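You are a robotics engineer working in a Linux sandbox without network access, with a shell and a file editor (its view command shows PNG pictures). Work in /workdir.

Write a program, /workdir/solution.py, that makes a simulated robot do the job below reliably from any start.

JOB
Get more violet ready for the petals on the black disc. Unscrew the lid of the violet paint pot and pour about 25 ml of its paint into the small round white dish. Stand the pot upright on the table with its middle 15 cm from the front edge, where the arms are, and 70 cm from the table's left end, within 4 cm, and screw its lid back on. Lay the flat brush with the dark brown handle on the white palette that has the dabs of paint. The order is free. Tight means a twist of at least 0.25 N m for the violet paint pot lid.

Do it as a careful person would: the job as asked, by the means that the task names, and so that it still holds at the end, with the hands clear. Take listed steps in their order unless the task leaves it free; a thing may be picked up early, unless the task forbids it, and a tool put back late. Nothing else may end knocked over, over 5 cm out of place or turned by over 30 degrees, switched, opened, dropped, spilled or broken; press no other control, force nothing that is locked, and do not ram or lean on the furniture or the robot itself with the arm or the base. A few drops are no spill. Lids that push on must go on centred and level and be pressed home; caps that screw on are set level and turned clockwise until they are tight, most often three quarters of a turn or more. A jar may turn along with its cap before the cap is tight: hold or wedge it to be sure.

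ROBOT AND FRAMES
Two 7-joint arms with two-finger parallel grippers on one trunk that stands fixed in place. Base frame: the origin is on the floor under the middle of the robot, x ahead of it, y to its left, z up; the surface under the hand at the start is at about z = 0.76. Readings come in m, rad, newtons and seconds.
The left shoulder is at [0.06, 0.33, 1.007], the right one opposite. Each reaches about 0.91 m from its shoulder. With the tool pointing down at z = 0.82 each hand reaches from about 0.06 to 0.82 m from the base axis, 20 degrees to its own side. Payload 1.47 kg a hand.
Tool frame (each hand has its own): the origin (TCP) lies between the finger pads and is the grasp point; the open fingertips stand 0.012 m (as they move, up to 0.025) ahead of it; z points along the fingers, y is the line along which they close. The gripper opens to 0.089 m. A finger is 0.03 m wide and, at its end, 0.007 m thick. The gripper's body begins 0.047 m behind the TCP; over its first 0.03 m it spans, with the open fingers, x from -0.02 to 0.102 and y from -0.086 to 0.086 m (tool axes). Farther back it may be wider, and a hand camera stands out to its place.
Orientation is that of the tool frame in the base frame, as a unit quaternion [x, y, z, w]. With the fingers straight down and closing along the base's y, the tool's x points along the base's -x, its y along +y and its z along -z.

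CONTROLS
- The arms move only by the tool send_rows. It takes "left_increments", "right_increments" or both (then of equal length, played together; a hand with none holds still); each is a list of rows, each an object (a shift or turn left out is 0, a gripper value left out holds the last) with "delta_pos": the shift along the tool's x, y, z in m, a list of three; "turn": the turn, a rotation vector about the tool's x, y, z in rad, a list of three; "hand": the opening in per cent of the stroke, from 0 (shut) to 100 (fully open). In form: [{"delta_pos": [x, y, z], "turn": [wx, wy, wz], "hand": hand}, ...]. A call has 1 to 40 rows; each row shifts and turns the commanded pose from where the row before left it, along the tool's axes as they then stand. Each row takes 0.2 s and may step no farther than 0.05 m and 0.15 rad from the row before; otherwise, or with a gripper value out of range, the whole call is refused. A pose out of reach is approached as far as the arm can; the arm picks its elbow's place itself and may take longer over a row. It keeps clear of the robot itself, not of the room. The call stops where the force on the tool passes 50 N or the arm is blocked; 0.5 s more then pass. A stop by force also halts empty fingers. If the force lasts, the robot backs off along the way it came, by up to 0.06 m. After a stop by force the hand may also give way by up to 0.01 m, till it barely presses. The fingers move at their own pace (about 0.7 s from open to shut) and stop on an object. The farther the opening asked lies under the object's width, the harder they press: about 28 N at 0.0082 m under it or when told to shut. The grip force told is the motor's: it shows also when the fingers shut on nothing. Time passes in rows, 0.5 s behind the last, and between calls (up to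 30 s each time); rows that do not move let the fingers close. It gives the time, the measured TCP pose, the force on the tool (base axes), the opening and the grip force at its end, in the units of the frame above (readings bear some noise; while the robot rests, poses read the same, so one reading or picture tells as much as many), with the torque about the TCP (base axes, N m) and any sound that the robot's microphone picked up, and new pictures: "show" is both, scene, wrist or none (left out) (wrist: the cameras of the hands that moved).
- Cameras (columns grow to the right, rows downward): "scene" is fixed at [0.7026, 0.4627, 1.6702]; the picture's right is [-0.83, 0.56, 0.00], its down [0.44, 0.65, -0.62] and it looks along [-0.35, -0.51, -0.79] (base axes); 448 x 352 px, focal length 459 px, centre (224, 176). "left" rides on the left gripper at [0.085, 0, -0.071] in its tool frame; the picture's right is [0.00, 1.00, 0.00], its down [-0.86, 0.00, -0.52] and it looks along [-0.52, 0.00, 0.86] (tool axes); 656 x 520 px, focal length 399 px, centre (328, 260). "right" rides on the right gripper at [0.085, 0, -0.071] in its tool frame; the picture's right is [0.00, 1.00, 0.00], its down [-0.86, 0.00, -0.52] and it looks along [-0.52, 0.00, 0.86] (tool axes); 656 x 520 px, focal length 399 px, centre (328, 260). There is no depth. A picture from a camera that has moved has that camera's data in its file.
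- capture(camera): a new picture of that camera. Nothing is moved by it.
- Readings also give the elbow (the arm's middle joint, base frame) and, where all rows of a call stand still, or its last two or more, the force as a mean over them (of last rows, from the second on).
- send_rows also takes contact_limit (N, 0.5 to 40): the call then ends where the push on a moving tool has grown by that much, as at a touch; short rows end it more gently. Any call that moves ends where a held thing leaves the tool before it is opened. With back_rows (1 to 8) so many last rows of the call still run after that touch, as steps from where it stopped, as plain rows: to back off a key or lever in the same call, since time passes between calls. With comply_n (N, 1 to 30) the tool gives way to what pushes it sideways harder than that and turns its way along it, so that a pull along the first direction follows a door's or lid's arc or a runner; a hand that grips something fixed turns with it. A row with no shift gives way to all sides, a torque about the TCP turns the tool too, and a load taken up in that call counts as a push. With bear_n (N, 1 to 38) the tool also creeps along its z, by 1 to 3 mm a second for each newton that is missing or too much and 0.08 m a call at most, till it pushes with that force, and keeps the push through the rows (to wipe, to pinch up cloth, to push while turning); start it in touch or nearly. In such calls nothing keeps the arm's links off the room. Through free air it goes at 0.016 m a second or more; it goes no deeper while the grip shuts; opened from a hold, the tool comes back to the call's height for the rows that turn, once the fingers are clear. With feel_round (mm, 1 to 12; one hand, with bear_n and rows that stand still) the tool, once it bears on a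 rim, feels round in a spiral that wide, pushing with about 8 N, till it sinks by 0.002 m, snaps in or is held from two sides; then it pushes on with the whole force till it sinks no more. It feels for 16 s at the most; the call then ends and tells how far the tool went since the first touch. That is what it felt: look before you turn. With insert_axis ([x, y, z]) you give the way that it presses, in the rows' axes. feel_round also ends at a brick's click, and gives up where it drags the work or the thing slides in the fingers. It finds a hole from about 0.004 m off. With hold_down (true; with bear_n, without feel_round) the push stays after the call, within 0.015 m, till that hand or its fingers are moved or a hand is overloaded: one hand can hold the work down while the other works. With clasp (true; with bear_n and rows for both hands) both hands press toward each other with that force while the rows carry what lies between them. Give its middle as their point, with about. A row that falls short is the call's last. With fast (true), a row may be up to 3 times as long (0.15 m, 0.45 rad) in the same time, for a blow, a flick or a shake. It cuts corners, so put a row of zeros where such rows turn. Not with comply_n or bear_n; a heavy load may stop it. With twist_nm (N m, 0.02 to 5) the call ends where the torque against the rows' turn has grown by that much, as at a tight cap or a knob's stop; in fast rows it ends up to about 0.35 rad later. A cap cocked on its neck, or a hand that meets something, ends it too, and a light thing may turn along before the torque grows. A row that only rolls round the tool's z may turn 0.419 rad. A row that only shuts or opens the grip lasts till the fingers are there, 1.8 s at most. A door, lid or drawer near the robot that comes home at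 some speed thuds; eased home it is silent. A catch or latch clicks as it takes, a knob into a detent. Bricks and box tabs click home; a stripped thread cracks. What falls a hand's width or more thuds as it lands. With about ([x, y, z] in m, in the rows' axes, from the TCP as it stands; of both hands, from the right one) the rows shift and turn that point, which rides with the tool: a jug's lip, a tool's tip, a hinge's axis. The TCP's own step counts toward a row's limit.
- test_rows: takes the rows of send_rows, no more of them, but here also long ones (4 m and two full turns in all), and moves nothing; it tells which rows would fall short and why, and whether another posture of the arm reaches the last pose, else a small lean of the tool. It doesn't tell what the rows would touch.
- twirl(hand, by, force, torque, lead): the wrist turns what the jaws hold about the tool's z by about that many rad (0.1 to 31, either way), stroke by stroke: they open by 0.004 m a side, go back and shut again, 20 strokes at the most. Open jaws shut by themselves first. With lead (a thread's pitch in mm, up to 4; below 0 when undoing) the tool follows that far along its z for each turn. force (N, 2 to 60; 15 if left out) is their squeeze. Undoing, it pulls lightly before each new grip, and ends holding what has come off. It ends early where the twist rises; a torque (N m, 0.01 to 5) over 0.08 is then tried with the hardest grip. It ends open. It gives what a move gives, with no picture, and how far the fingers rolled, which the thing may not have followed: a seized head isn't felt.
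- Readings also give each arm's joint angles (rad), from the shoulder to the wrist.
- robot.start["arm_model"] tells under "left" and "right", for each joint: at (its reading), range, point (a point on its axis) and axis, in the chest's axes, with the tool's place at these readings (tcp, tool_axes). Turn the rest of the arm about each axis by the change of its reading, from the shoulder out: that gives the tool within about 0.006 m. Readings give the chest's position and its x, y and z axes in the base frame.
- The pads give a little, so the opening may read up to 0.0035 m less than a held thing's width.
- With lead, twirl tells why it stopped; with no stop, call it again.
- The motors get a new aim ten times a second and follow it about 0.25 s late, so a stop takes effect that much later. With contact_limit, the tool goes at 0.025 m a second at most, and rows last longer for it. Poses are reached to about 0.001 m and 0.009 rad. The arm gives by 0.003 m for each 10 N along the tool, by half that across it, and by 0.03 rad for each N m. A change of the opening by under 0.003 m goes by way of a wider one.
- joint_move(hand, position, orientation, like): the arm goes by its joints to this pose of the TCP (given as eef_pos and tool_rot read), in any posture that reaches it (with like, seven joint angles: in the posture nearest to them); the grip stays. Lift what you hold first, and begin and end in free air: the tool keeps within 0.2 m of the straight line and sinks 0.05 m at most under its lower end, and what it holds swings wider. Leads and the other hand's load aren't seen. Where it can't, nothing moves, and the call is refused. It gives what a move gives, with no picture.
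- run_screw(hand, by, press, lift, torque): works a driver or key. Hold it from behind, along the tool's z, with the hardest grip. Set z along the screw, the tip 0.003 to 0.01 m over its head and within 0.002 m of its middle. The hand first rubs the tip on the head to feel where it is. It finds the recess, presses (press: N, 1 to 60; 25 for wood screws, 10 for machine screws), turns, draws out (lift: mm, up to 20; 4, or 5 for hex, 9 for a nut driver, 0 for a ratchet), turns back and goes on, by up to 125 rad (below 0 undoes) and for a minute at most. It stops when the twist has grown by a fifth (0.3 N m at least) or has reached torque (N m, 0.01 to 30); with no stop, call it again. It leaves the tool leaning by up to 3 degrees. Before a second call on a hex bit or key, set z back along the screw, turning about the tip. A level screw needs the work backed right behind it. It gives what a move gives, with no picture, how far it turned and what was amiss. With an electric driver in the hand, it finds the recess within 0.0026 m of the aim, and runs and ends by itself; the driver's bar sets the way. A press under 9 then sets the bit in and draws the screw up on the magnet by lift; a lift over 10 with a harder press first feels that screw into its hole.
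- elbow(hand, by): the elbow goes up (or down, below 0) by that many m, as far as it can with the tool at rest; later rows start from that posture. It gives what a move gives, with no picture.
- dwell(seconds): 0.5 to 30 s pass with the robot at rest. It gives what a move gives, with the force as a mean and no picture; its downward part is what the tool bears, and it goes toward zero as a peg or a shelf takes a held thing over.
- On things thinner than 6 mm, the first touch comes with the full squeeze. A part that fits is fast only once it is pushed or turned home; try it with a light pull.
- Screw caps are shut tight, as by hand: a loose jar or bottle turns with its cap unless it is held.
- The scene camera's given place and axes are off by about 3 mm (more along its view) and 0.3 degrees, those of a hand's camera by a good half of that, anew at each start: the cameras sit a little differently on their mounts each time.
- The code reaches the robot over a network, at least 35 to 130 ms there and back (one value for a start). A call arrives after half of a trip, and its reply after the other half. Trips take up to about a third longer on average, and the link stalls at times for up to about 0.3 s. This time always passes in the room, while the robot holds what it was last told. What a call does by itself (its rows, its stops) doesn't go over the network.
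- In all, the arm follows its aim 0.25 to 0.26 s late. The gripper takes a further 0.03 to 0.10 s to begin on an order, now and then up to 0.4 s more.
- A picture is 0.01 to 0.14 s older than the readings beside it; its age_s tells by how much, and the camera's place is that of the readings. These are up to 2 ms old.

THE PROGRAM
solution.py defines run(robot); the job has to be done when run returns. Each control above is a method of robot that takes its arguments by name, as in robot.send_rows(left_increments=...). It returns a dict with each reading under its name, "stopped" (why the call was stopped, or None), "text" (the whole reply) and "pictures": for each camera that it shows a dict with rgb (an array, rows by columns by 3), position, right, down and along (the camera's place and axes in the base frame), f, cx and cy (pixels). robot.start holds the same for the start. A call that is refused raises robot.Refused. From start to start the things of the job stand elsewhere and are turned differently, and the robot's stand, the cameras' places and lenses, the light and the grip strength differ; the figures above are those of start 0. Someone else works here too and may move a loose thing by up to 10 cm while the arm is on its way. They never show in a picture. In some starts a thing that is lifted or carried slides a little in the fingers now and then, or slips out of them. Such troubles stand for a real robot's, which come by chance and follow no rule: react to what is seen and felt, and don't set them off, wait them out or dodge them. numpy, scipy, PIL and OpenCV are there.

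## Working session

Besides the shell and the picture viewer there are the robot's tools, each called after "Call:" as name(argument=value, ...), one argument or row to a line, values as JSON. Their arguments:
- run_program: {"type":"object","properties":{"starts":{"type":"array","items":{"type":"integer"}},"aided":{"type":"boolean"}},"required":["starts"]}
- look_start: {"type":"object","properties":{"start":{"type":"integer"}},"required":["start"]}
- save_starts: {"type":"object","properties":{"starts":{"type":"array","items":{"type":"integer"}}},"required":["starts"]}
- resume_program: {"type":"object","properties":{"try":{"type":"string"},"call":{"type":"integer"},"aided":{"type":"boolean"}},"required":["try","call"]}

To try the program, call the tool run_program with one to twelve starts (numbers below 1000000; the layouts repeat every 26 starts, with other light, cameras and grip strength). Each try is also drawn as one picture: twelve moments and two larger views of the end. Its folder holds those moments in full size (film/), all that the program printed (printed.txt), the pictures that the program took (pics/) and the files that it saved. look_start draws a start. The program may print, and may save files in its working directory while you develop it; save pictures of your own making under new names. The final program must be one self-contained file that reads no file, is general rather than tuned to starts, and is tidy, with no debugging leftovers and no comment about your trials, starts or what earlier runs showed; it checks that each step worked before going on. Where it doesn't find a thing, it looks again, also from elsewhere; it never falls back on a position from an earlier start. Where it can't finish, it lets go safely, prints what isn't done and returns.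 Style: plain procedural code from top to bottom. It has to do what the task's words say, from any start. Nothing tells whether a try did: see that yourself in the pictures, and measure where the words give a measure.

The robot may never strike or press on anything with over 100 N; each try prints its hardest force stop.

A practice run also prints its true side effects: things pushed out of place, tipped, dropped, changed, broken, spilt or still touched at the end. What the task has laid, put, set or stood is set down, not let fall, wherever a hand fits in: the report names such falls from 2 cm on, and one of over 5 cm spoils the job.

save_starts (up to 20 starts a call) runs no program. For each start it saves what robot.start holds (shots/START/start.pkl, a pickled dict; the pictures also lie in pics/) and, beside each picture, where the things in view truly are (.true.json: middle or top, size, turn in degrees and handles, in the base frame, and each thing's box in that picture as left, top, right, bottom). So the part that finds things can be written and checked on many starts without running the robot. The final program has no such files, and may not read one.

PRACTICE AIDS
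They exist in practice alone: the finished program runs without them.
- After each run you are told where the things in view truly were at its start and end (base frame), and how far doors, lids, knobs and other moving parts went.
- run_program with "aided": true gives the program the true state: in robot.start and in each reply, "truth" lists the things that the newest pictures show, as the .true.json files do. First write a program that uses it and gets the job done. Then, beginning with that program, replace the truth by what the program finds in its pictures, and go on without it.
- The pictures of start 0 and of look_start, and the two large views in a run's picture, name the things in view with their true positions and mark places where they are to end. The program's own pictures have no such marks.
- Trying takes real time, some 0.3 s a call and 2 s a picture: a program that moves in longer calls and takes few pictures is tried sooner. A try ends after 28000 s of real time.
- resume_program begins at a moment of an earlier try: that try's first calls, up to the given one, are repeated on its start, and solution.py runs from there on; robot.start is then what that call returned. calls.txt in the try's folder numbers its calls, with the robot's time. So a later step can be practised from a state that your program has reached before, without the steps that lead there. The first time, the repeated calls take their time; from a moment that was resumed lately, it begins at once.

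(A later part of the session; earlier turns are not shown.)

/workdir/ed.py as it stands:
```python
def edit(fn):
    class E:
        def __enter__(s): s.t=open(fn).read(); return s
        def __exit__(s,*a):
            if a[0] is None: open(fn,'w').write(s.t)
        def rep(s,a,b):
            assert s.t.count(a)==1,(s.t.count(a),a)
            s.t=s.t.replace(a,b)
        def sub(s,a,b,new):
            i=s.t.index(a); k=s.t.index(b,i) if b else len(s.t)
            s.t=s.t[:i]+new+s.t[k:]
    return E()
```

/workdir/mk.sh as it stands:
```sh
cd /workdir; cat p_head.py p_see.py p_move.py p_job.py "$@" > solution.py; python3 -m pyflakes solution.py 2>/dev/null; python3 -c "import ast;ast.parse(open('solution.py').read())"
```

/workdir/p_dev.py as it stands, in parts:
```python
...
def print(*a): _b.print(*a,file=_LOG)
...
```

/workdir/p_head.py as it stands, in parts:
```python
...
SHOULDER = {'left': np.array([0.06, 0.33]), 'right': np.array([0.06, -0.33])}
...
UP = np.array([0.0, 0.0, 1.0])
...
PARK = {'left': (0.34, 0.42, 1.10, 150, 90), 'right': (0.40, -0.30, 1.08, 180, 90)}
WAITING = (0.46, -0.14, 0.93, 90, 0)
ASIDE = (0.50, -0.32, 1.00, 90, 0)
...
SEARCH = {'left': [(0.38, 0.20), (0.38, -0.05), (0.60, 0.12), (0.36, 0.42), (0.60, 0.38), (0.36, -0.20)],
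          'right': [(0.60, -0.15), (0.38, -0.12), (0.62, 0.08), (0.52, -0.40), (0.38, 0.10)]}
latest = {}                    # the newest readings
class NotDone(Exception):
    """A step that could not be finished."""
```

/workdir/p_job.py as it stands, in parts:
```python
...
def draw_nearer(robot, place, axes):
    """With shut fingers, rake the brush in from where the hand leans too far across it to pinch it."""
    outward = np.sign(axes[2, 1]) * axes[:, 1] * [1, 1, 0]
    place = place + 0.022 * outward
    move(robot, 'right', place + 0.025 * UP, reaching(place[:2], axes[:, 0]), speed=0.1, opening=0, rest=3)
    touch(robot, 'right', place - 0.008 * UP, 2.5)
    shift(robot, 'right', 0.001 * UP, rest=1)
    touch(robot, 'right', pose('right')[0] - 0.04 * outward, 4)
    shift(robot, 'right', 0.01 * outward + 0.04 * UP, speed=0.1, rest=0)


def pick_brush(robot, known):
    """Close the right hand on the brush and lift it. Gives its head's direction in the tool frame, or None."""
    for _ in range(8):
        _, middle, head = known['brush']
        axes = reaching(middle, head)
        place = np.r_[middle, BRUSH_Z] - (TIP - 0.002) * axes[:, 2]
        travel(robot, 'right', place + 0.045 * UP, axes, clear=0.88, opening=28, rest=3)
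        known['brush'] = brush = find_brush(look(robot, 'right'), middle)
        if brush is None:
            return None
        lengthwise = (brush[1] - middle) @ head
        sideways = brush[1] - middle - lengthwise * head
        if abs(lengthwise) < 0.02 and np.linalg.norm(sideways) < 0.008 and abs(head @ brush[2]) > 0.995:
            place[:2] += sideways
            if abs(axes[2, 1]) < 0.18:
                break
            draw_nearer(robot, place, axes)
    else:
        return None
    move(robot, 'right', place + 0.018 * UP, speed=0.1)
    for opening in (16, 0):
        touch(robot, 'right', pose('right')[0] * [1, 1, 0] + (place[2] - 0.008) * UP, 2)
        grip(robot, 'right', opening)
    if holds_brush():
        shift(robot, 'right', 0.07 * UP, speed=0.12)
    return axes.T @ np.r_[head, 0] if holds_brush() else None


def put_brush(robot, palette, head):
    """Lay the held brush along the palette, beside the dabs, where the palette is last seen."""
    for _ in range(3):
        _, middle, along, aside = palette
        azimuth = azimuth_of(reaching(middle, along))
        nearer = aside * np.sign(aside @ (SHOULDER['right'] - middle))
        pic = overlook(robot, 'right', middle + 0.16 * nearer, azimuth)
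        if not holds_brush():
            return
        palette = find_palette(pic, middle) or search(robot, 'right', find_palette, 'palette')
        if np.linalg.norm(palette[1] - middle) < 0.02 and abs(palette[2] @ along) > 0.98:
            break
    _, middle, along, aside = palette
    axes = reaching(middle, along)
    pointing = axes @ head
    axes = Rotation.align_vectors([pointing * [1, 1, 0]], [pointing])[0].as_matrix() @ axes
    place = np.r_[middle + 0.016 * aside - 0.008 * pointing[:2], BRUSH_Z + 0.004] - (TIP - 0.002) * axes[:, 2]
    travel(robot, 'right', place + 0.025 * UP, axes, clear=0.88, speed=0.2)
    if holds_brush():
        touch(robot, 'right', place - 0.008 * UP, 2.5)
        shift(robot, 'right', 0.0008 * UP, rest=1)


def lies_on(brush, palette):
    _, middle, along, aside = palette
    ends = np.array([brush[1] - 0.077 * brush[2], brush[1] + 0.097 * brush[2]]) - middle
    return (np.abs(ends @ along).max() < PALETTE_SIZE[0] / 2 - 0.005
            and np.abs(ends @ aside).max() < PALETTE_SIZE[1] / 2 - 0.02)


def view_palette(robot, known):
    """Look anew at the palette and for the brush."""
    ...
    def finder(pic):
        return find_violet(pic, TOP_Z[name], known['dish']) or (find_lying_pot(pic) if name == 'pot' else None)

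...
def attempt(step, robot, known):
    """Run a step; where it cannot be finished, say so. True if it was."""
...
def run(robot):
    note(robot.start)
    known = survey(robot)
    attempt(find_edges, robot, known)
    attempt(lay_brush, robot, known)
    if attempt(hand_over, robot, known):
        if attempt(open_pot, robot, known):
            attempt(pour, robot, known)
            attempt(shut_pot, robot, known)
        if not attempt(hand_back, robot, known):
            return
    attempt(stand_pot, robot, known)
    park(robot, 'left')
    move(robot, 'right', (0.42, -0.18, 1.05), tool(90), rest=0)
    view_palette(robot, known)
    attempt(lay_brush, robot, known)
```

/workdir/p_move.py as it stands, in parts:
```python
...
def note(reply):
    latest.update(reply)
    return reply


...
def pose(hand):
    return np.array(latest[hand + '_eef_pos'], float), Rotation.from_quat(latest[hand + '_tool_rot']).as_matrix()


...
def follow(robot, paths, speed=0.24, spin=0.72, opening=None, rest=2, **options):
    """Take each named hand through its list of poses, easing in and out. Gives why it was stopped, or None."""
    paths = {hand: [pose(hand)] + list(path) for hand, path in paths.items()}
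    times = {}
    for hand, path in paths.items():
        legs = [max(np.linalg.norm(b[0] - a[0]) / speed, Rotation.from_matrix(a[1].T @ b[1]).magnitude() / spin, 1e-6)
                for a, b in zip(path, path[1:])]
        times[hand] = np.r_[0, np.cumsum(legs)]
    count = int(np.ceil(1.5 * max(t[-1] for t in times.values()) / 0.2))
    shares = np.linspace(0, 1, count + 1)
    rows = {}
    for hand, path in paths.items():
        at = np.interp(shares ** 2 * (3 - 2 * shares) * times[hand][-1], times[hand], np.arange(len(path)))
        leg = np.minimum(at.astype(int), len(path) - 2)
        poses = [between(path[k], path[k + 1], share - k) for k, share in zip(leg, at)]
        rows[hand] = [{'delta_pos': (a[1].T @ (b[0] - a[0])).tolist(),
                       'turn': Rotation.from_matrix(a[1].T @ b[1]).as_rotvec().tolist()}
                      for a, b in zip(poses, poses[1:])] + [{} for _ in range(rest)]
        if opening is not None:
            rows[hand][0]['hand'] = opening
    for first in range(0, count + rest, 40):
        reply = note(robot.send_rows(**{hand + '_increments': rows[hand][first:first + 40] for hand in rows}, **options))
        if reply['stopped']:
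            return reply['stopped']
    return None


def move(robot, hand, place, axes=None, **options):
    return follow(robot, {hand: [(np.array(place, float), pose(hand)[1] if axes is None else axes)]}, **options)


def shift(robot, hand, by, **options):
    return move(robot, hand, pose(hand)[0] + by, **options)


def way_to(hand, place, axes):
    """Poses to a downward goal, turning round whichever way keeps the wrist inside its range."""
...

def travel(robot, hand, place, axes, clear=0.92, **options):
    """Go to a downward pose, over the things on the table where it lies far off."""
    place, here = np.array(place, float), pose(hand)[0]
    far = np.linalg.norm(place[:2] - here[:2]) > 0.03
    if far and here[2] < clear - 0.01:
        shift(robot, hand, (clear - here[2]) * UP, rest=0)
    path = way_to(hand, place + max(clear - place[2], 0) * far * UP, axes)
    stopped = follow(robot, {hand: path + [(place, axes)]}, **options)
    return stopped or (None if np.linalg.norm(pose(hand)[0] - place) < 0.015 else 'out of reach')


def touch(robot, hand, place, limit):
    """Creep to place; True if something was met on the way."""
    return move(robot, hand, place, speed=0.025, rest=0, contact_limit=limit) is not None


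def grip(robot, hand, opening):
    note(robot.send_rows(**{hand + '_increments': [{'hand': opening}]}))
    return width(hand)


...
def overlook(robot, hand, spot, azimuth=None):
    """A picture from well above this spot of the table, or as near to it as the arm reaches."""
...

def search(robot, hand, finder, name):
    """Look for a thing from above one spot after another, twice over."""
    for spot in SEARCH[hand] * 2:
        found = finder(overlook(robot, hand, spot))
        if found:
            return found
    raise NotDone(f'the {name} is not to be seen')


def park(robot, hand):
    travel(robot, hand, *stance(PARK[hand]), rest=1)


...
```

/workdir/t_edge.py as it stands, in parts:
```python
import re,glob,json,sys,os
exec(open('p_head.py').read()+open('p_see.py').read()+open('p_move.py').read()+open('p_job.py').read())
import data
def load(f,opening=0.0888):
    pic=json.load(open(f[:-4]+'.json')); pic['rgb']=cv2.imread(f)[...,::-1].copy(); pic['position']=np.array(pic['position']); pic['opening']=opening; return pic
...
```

```bash
cd /workdir && cat p_exp.py; grep -h 'draw_nearer' runs/01[56]*/log.txt | cut -c1-170; python3 - <<'E'
from ed import edit
with edit('p_head.py') as e:
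    e.rep("WAITING = (", "BENT = [0.8, -0.3, -0.1, 1.9, 0.0, 1.5]       # the first six joints of an arm at ease\nWAITING = (")
with edit('p_move.py') as e:
    e.sub('def travel(robot', 'def touch(robot', '''def rise(robot, hand, z):
    """Lift the hand to this height; from far out also draw it in, as the arm reaches less far higher up."""
    here = pose(hand)[0]
    out = here[:2] - SHOULDER[hand]
    inward = 0.7 * (z - here[2]) * out * (np.linalg.norm(out) > 0.65)
    move(robot, hand, np.r_[here[:2] - inward, z], rest=0)


def bend_elbow(robot, hand):
    """Bring in, by its joints, an arm whose elbow has gone straight and which rows no longer move."""
    here = pose(hand)[0]
    place = [*(here[:2] + 0.25 * (SHOULDER[hand] - here[:2])), max(here[2], 1.02)]
    note(robot.joint_move(hand=hand, position=[float(v) for v in place], orientation=latest[hand + '_tool_rot'],
                          like=BENT + [latest[hand + '_joint angles'][6]]))


def travel(robot, hand, place, axes, clear=0.92, **options):
    """Go to a downward pose, over the things on the table where it lies far off. Gives why it fell short, or None."""
    place = np.array(place, float)
    for _ in range(2):
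        here = pose(hand)[0]
        far = np.linalg.norm(place[:2] - here[:2]) > 0.03
        if far and here[2] < clear - 0.01:
            rise(robot, hand, clear)
        path = way_to(hand, place + max(clear - place[2], 0) * far * UP, axes)
        stopped = follow(robot, {hand: path + [(place, axes)]}, **options)
        if not stopped or latest[hand + '_joint angles'][3] > 0.2:
            break
        bend_elbow(robot, hand)
    return stopped or (None if np.linalg.norm(pose(hand)[0] - place) < 0.015 else 'out of reach')


''')
    e.rep('''def grip(robot''', '''def lower(robot, hand, z, limit):
    """Creep straight down till something is met, to this height at the most."""
    touch(robot, hand, np.r_[pose(hand)[0][:2], z], limit)


def grip(robot''')
    e.sub('def search(robot', 'def park(', '''def search(robot, hand, finder, name, last_seen=None):
    """Look for a thing from above one spot after another, twice over."""
    for spot in SEARCH[hand] * 2:
        found = finder(overlook(robot, hand, spot))
        if found:
            return found
    if last_seen:
        return last_seen
    raise NotDone(f'the {name} is not to be seen')


''')
with edit('p_job.py') as e:
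    e.rep("touch(robot, 'right', pose('right')[0] * [1, 1, 0] + (place[2] - 0.008) * UP, 2)", "lower(robot, 'right', place[2] - 0.008, 2)")
    e.rep("search(robot, 'right', find_palette, 'palette')\n        if np", "search(robot, 'right', find_palette, 'palette', palette)\n        if np")
    e.rep("""        touch(robot, 'right', place - 0.008 * UP, 2.5)
        shift(robot, 'right', 0.0008""", """        lower(robot, 'right', place[2] - 0.008, 2.5)
        shift(robot, 'right', 0.0008""")
E
python3 - <<'E'
import json
d=json.load(open('/workdir/start0/pics/000_scene.json')); print(list(d))
import glob
t=json.load(open(sorted(glob.glob('/workdir/shots/0/pics/*scene.true.json'))[0]))
for x in (t if isinstance(t,list) else t.get('things',t)): print(x)
E
```

```text
def run(robot):
    note(robot.start)
    g = np.array([0, 0, 0.008]); home = np.array([0.42, 0.2])
    known = {'dish': (1.0, np.array([0.236, 0.079])), 'home': home, 'pot': (1.0, home)}
    for az, at in ((130, (0.44, 0.16)), (10, (0.47, 0.17)), (225, (0.37, 0.27)), (290, (0.46, 0.10))):
        spot = sight(robot, known, 'pot')[:2]
        print('STANDS', spot)
        axes = tool(90, 158)
        place = np.r_[spot, TABLE_Z + 0.0367] - axes @ g
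        travel(robot, 'left', np.r_[spot + [0, 0.08], 0.93], tool(90), opening=100)
        move(robot, 'left', place + [0, 0.05, 0.05], axes)
        move(robot, 'left', place, speed=0.1)
        grip(robot, 'left', 0)
        shift(robot, 'left', 0.05 * UP)
        move(robot, 'left', np.r_[spot, 0.85], tool(90, 68))
        axes = tool(az, 68)
        place = np.r_[at, TABLE_Z + 0.025] - axes @ g
        travel(robot, 'left', place + 0.02 * UP, axes, clear=0.85)
        touch(robot, 'left', place - 0.005 * UP, 2)
        grip(robot, 'left', 60)
        dwell(robot, 1)
        grip(robot, 'left', 100)
        shift(robot, 'left', 0.08 * UP)
        travel(robot, 'left', np.r_[home, 0.965], tool(FACING))
        known['pot'] = 1.0, home
        print('LAID', az, at)
        if not attempt(lambda robot, known: print('SEEN', sight(robot, known, 'pot')), robot, known):
            return
#16 [262|263] draw_nearer<pick_brush R[0.8187, -0.027, 0.8111] az-71 q4 0.46 q7 -1.78 w0.0 F1
#17 [264|266] touch<draw_nearer R[0.8183, -0.0283, 0.7844] az-71 q4 0.45 q7 -1.78 w0.0 F1 !! stopped in row 9 (right hand): the force on the tool changed by as much as wa
#18 [265|267] shift<draw_nearer R[0.8182, -0.0278, 0.7853] az-71 q4 0.45 q7 -1.78 w0.0 F1
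#19 [268|271] touch<draw_nearer R[0.7818, -0.0394, 0.7844] az-71 q4 1.02 q7 -2.03 w0.0 F1
#20 [270|272] shift<draw_nearer R[0.7914, -0.0364, 0.8247] az-71 q4 0.94 q7 -1.98 w0.0 F1
#26 [277|283] draw_nearer<pick_brush R[0.7859, -0.0397, 0.8123] az-89 q4 0.65 q7 -1.54 w0.0 F1
#27 [280|285] touch<draw_nearer R[0.7873, -0.0395, 0.786] az-89 q4 0.62 q7 -1.53 w0.0 F1 !! stopped in row 10 (right hand): the force on the tool changed by as much as wa
#28 [280|286] shift<draw_nearer R[0.7869, -0.0386, 0.787] az-89 q4 0.63 q7 -1.53 w0.0 F1
#29 [283|290] touch<draw_nearer R[0.7481, -0.039, 0.7872] az-89 q4 1.06 q7 -1.69 w0.0 F3
#30 [285|292] shift<draw_nearer R[0.7583, -0.0394, 0.8274] az-89 q4 0.97 q7 -1.65 w0.0 F0
['position', 'right', 'down', 'along', 'f', 'cx', 'cy', 'age_s']
{'name': 'violet paint pot', 'centre': [0.42, 0.25, 0.795], 'size': [0.05, 0.05, 0.07], 'yaw': -90.0, 'tilt': 0, 'foot_top_z': [0.76, 0.83], 'box': [270, 310, 298, 338]}
{'name': 'mixing dish', 'centre': [0.349, -0.11, 0.774], 'size': [0.086, 0.084, 0.029], 'yaw': 146.0, 'tilt': 0, 'foot_top_z': [0.76, 0.789], 'box': [195, 170, 231, 201]}
{'name': 'craft table', 'top': [0.588, 0.05, 0.76], 'size': [1.56, 0.76], 'yaw': -90.0}
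{'name': 'brown flat brush', 'centre': [0.69, 0.008, 0.765], 'size': [0.158, 0.011, 0.009], 'yaw': 121.0, 'tilt': 0, 'foot_top_z': [0.76, 0.77], 'box': [75, 287, 141, 321]}
{'name': 'paint palette', 'centre': [0.594, -0.147, 0.765], 'size': [0.182, 0.26, 0.011], 'yaw': -89.0, 'tilt': 0, 'foot_top_z': [0.76, 0.771], 'box': [49, 178, 183, 287]}
{'name': 'violet paint pot lid', 'centre': [0.42, 0.25, 0.827], 'size': [0.044, 0.044, 0.013], 'yaw': -90.0, 'tilt': 0, 'foot_top_z': [0.82, 0.833], 'box': [274, 301, 298, 326]}
{'name': 'half-painted disc', 'centre': [0.646, 0.031, 0.761], 'size': [0.12, 0.12, 0.001], 'yaw': 12.0, 'tilt': 0, 'foot_top_z': [0.76, 0.761], 'box': [102, 274, 160, 330]}
```

```bash
cd /workdir && cat > p_exp.py <<'E'


def run(robot):
    note(robot.start)
    known = {'palette': (0.8, np.array([0.6385, -0.2461]), np.array([1.0, 0.0]), np.array([0.0, -1.0]))}
    put_brush(robot, known['palette'], np.array([1.0, 0, 0]))
    grip(robot, 'right', 28)
    shift(robot, 'right', max(0.86 - pose('right')[0][2], 0) * UP, speed=0.15, rest=0)
    grip(robot, 'right', 100)
    view_palette(robot, known)
    print(lies_on(known['brush'], known['palette']))
E
sh mk.sh p_exp.py p_dev.py
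```

```text
(no output)
```

Call:
resume_program(
  try="018_start80",
  call=18,
)

```text
start 80: the program ran to its end; ended at 76 s after 31 calls; force stops 0; side effects: flat brush was dropped, not set down; brown flat brush was let fall 16 cm into its place; picture: runs/019_start80/film.png
truly, at the start (base frame, m): violet paint pot middle [0.47, 0.15, 0.795], turned -90.0 degrees; mixing dish middle [0.366, -0.247, 0.774], turned 70.0 degrees; craft table top [0.638, -0.05, 0.76], turned -90.0 degrees; brown flat brush middle [0.74, -0.092, 0.765], turned 121.0 degrees; paint palette middle [0.644, -0.247, 0.765], turned -89.0 degrees; violet paint pot lid middle [0.47, 0.15, 0.827], turned -90.0 degrees; turntable plate middle [0.65, 0.28, 0.801], turned to -0.0 degrees (shut 0.0, open 360.0)
truly, at the end (base frame, m): violet paint pot middle [0.47, 0.15, 0.795], turned -90.0 degrees; mixing dish middle [0.366, -0.247, 0.774], turned 70.0 degrees; craft table top [0.638, -0.05, 0.76], turned -90.0 degrees; brown flat brush middle [0.699, -0.119, 0.771], turned 90.0 degrees; paint palette middle [0.644, -0.247, 0.765], turned -89.0 degrees; half-painted disc middle [0.698, -0.069, 0.761], turned 12.0 degrees; brown flat brush bristles middle [0.698, -0.034, 0.763], turned to -1.4 degrees (shut 0.0, open 65.0); blue round brush middle [0.855, -0.169, 0.764], turned -87.0 degrees; red paint pot lid middle [0.953, -0.115, 0.827], turned -77.0 degrees; red liner brush middle [0.85, 0.018, 0.763], turned 86.0 degrees; bouquet disc middle [0.74, 0.085, 0.761], turned -90.0 degrees; blue paint pot middle [0.941, -0.19, 0.795], turned -100.0 degrees; red paint pot middle [0.953, -0.115, 0.795], turned -77.0 degrees; yellow paint pot lid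 middle [0.965, -0.04, 0.827], turned -84.0 degrees; chalk pencil middle [0.887, 0.025, 0.763], turned 92.0 degrees; green paint pot lid middle [0.941, 0.035, 0.827], turned -91.0 degrees
truly, parts that move: turntable plate turns from 0 (shut) to 360 (open) degrees: -0 at the start, -0 to -0 on the way, -0 at the end; brown flat brush bristles turns from 0 (shut) to 65 (open) degrees: 0.2 at the start, -1.4 to 0.2 on the way, -1.4 at the end; blue round brush bristles turns from 0 (shut) to 65 (open) degrees: 0.3 at the start, 0.3 to 0.3 on the way, 0.3 at the end
```

```bash
cd /workdir && cut -c1-330 runs/019_start80/log.txt
```

```text
#1 [43|40] travel<overlook R[0.7218, -0.1359, 0.9456] az-76 q4 -0.07 q7 -1.53 w0.0087 F1 !! right hand out of reach, approached as far as the arm can: row 2 (row 2: joint 4 at its end (1 is at the shoul
#2 pic right
  find_palette -> None
#3 [46|45] travel<overlook R[0.7192, -0.1375, 0.9492] az-77 q4 -0.07 q7 -1.52 w0.0087 F0 !! right hand out of reach, approached as far as the arm can: row 2 (row 2: joint 4 at its end (1 is at the shoul
#4 pic right
  find_palette -> None
#5 [47|49] travel<overlook R[0.7179, -0.1372, 0.9498] az-78 q4 -0.08 q7 -1.50 w0.0087 F1 !! right hand out of reach, approached as far as the arm can: row 1 (row 1: joint 4 at its end (1 is at the shoul
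#6 pic right
  find_palette -> None
#7 [49|53] travel<overlook R[0.713, -0.131, 0.9566] az-79 q4 -0.05 q7 -1.47 w0.0087 F1 !! right hand out of reach, approached as far as the arm can: row 2 (row 2: joint 4 at its end (1 is at the shoul
#8 pic right
  find_palette -> None
#9 [52|57] travel<overlook R[0.7119, -0.1341, 0.9603] az-80 q4 -0.05 q7 -1.46 w0.0087 F1 !! right hand out of reach, approached as far as the arm can: row 2 (row 2: joint 4 at its end (1 is at the shoul
#10 pic right
  find_palette -> None
#11 [54|62] travel<overlook R[0.7095, -0.1316, 0.9605] az-80 q4 -0.07 q7 -1.45 w0.0087 F1 !! right hand out of reach, approached as far as the arm can: row 1 (row 1: joint 4 at its end (1 is at the shoul
#12 pic right
  find_palette -> None
#13 [56|66] travel<overlook R[0.7078, -0.1335, 0.9655] az-82 q4 -0.06 q7 -1.42 w0.0087 F1 !! right hand out of reach, approached as far as the arm can: row 2 (row 2: joint 4 at its end (1 is at the shoul
#14 pic right
  find_palette -> None
#15 [57|69] travel<overlook R[0.7061, -0.1328, 0.9669] az-82 q4 -0.07 q7 -1.42 w0.0087 F1 !! right hand out of reach, approached as far as the arm can: row 1 (row 1: joint 4 at its end (1 is at the shoul
#16 pic right
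  find_palette -> None
#17 [60|74] travel<overlook R[0.7016, -0.1272, 0.9733] az-83 q4 -0.07 q7 -1.39 w0.0087 F0 !! right hand out of reach, approached as far as the arm can: row 2 (row 2: joint 4 at its end (1 is at the shoul
#18 pic right
  find_palette -> None
#19 [62|79] travel<overlook R[0.7007, -0.1308, 0.9749] az-85 q4 -0.06 q7 -1.37 w0.0087 F1 !! right hand out of reach, approached as far as the arm can: row 2 (row 2: joint 4 at its end (1 is at the shoul
#20 pic right
  find_palette -> None
#21 [64|83] travel<overlook R[0.6976, -0.1274, 0.9778] az-84 q4 -0.07 q7 -1.36 w0.0087 F1 !! right hand out of reach, approached as far as the arm can: row 2 (row 2: joint 4 at its end (1 is at the shoul
#22 pic right
  find_palette -> None
#23 [66|88] travel<put_brush R[0.6983, -0.1283, 0.9764] az-86 q4 -0.04 q7 -1.34 w0.0087 F1 !! right hand out of reach, approached as far as the arm can: row 2 (row 2: joint 4 at its end (1 is at the shoul
#24 [69|91] touch<lower R[0.7003, -0.1278, 0.965] az-86 q4 -0.07 q7 -1.34 w0.0087 F1 !! right hand out of reach, approached as far as the arm can: row 10 (row 10: joint 4 at its end (1 is at the sho
#25 [70|93] touch<lower R[0.7021, -0.1285, 0.9541] az-86 q4 -0.05 q7 -1.35 w0.0087 F1 !! right hand out of reach, approached as far as the arm can: row 4 (row 4: joint 4 at its end (1 is at the shoul
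#26 [71|94] shift<put_brush R[0.702, -0.1283, 0.9547] az-86 q4 -0.05 q7 -1.35 w0.0087 F1
#27 [72|96] grip R[0.7021, -0.1283, 0.9547] az-86 q4 -0.05 q7 -1.35 w0.0253 F1 !! heard: thud
#28 [73|96] shift R[0.7021, -0.1283, 0.9547] az-86 q4 -0.05 q7 -1.35 w0.0253 F1
#29 [74|97] grip R[0.7021, -0.1283, 0.9547] az-86 q4 -0.05 q7 -1.35 w0.089 F1
#30 [75|98] travel<overlook R[0.7015, -0.1318, 0.9586] az-87 q4 -0.07 q7 -1.32 w0.089 F1 !! right hand out of reach, approached as far as the arm can: row 2 (row 2: joint 4 at its end (1 is at the shoul
#31 pic right
  find_palette -> (0.6512 [ 0.6475 -0.2341] [0.999  0.0436] [ 0.0436 -0.999 ])
  find_brush -> (1.0000 [ 0.6977 -0.1249] [-0.0061  1.    ])
False
```

```bash
cd /workdir && python3 - <<'E'
from ed import edit
with edit('p_move.py') as e:
    e.rep('''easing in and out. Gives why it was stopped, or None."""''','''easing in and out. Gives why it fell short, or None."""''')
    e.rep('''            return reply['stopped']
    return None
''','''            return reply['stopped']
    short = any(np.linalg.norm(pose(hand)[0] - path[-1][0]) > 0.015 for hand, path in paths.items())
    return 'out of reach' if short else None
''')
    e.rep('''    return stopped or (None if np.linalg.norm(pose(hand)[0] - place) < 0.015 else 'out of reach')
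''','''    return stopped
''')
E
sh mk.sh p_exp.py p_dev.py
```

```text
(no output)
```

Call:
resume_program(
  try="018_start80",
  call=18,
)

```text
start 80: the program ran to its end; ended at 67 s after 13 calls; force stops 0; side effects: none; picture: runs/020_start80/film.png
truly, at the start (base frame, m): violet paint pot middle [0.47, 0.15, 0.795], turned -90.0 degrees; mixing dish middle [0.366, -0.247, 0.774], turned 70.0 degrees; craft table top [0.638, -0.05, 0.76], turned -90.0 degrees; brown flat brush middle [0.74, -0.092, 0.765], turned 121.0 degrees; paint palette middle [0.644, -0.247, 0.765], turned -89.0 degrees; violet paint pot lid middle [0.47, 0.15, 0.827], turned -90.0 degrees; turntable plate middle [0.65, 0.28, 0.801], turned to -0.0 degrees (shut 0.0, open 360.0)
truly, at the end (base frame, m): violet paint pot middle [0.47, 0.15, 0.795], turned -90.0 degrees; mixing dish middle [0.366, -0.247, 0.774], turned 70.0 degrees; craft table top [0.638, -0.05, 0.76], turned -90.0 degrees; brown flat brush middle [0.642, -0.262, 0.766], turned 0.0 degrees; paint palette middle [0.644, -0.247, 0.765], turned -89.0 degrees; rinse jar middle [0.72, -0.415, 0.805], turned -90.0 degrees; brown flat brush bristles middle [0.728, -0.262, 0.767], turned to 0.2 degrees (shut 0.0, open 65.0); violet paint pot lid middle [0.47, 0.15, 0.827], turned -90.0 degrees; paint rag middle [0.587, -0.466, 0.761], its own corners [[0.506, -0.399, 0.761], [0.525, -0.546, 0.763], [0.667, -0.532, 0.767], [0.654, -0.386, 0.762]], 100% lying open; half-painted disc middle [0.698, -0.069, 0.761], turned 12.0 degrees; blue round brush middle [0.855, -0.169, 0.764], turned -87.0 degrees; brush pot middle [0.88, -0.47, 0.807], turned -90.0 degrees
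truly, parts that move: turntable plate turns from 0 (shut) to 360 (open) degrees: -0 at the start, -0 to -0 on the way, -0 at the end; brown flat brush bristles turns from 0 (shut) to 65 (open) degrees: 0.2 at the start, 0.2 to 0.2 on the way, 0.2 at the end
```

```bash
cd /workdir && cut -c1-330 runs/020_start80/log.txt
```

```text
#1 [43|5] travel<overlook R[0.7218, -0.1359, 0.9456] az-76 q4 -0.07 q7 -1.53 w0.0087 F1 !! right hand out of reach, approached as far as the arm can: row 2 (row 2: joint 4 at its end (1 is at the shoul
#2 [46|8] bend_elbow<travel R[0.5562, -0.1848, 1.0204] az-76 q4 1.77 q7 -1.57 w0.0087 F1
#3 [51|15] travel<overlook R[0.5872, -0.4057, 1.0903] az180 q4 1.82 q7 -0.15 w0.0087 F0
#4 pic right
  find_palette -> (0.8601 [ 0.6475 -0.2491] [1. 0.] [-0. -1.])
#5 [56|22] travel<put_brush R[0.6396, -0.2647, 0.8166] az180 q4 1.74 q7 0.02 w0.0084 F1
#6 [59|26] touch<lower R[0.6395, -0.2644, 0.7871] az180 q4 1.75 q7 0.01 w0.0084 F2 !! stopped in row 10 (right hand): the force on the tool changed by as much as was asked; the commanded pose now 
#7 [60|28] shift<put_brush R[0.6398, -0.2635, 0.7881] az180 q4 1.75 q7 0.01 w0.0084 F1
#8 [61|29] grip R[0.6398, -0.2635, 0.7882] az180 q4 1.75 q7 0.01 w0.025 F1
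#9 [62|31] shift R[0.6385, -0.264, 0.8603] az180 q4 1.71 q7 0.03 w0.025 F1
#10 [64|32] grip R[0.6386, -0.2636, 0.8608] az180 q4 1.71 q7 0.03 w0.0888 F1
#11 [65|33] rise<travel R[0.6393, -0.265, 0.9198] az180 q4 1.63 q7 0.04 w0.0888 F1
#12 [67|35] travel<overlook R[0.6009, -0.278, 1.0883] az-142 q4 1.72 q7 -0.69 w0.0888 F1
#13 pic right
  find_palette -> (0.8476 [ 0.6385 -0.2431] [1. 0.] [-0. -1.])
  find_brush -> (1.0000 [ 0.64   -0.2619] [ 1.e+00 -8.e-04])
True
```

```bash
cd /workdir && python3 - <<'E'
from ed import edit
with edit('p_job.py') as e:
    e.sub("    if attempt(hand_over, robot, known):", "    attempt(stand_pot", '''    in_hand = attempt(hand_over, robot, known)
    if in_hand and attempt(open_pot, robot, known):
        attempt(pour, robot, known)
        attempt(shut_pot, robot, known)
    else:
        print('Not done (pour): the pot was not opened')
    if in_hand and not attempt(hand_back, robot, known):
        print('Not done (stand pot): the pot could not be set down')
        return
''')
E
sh mk.sh p_dev.py
```

```text
(no output)
```

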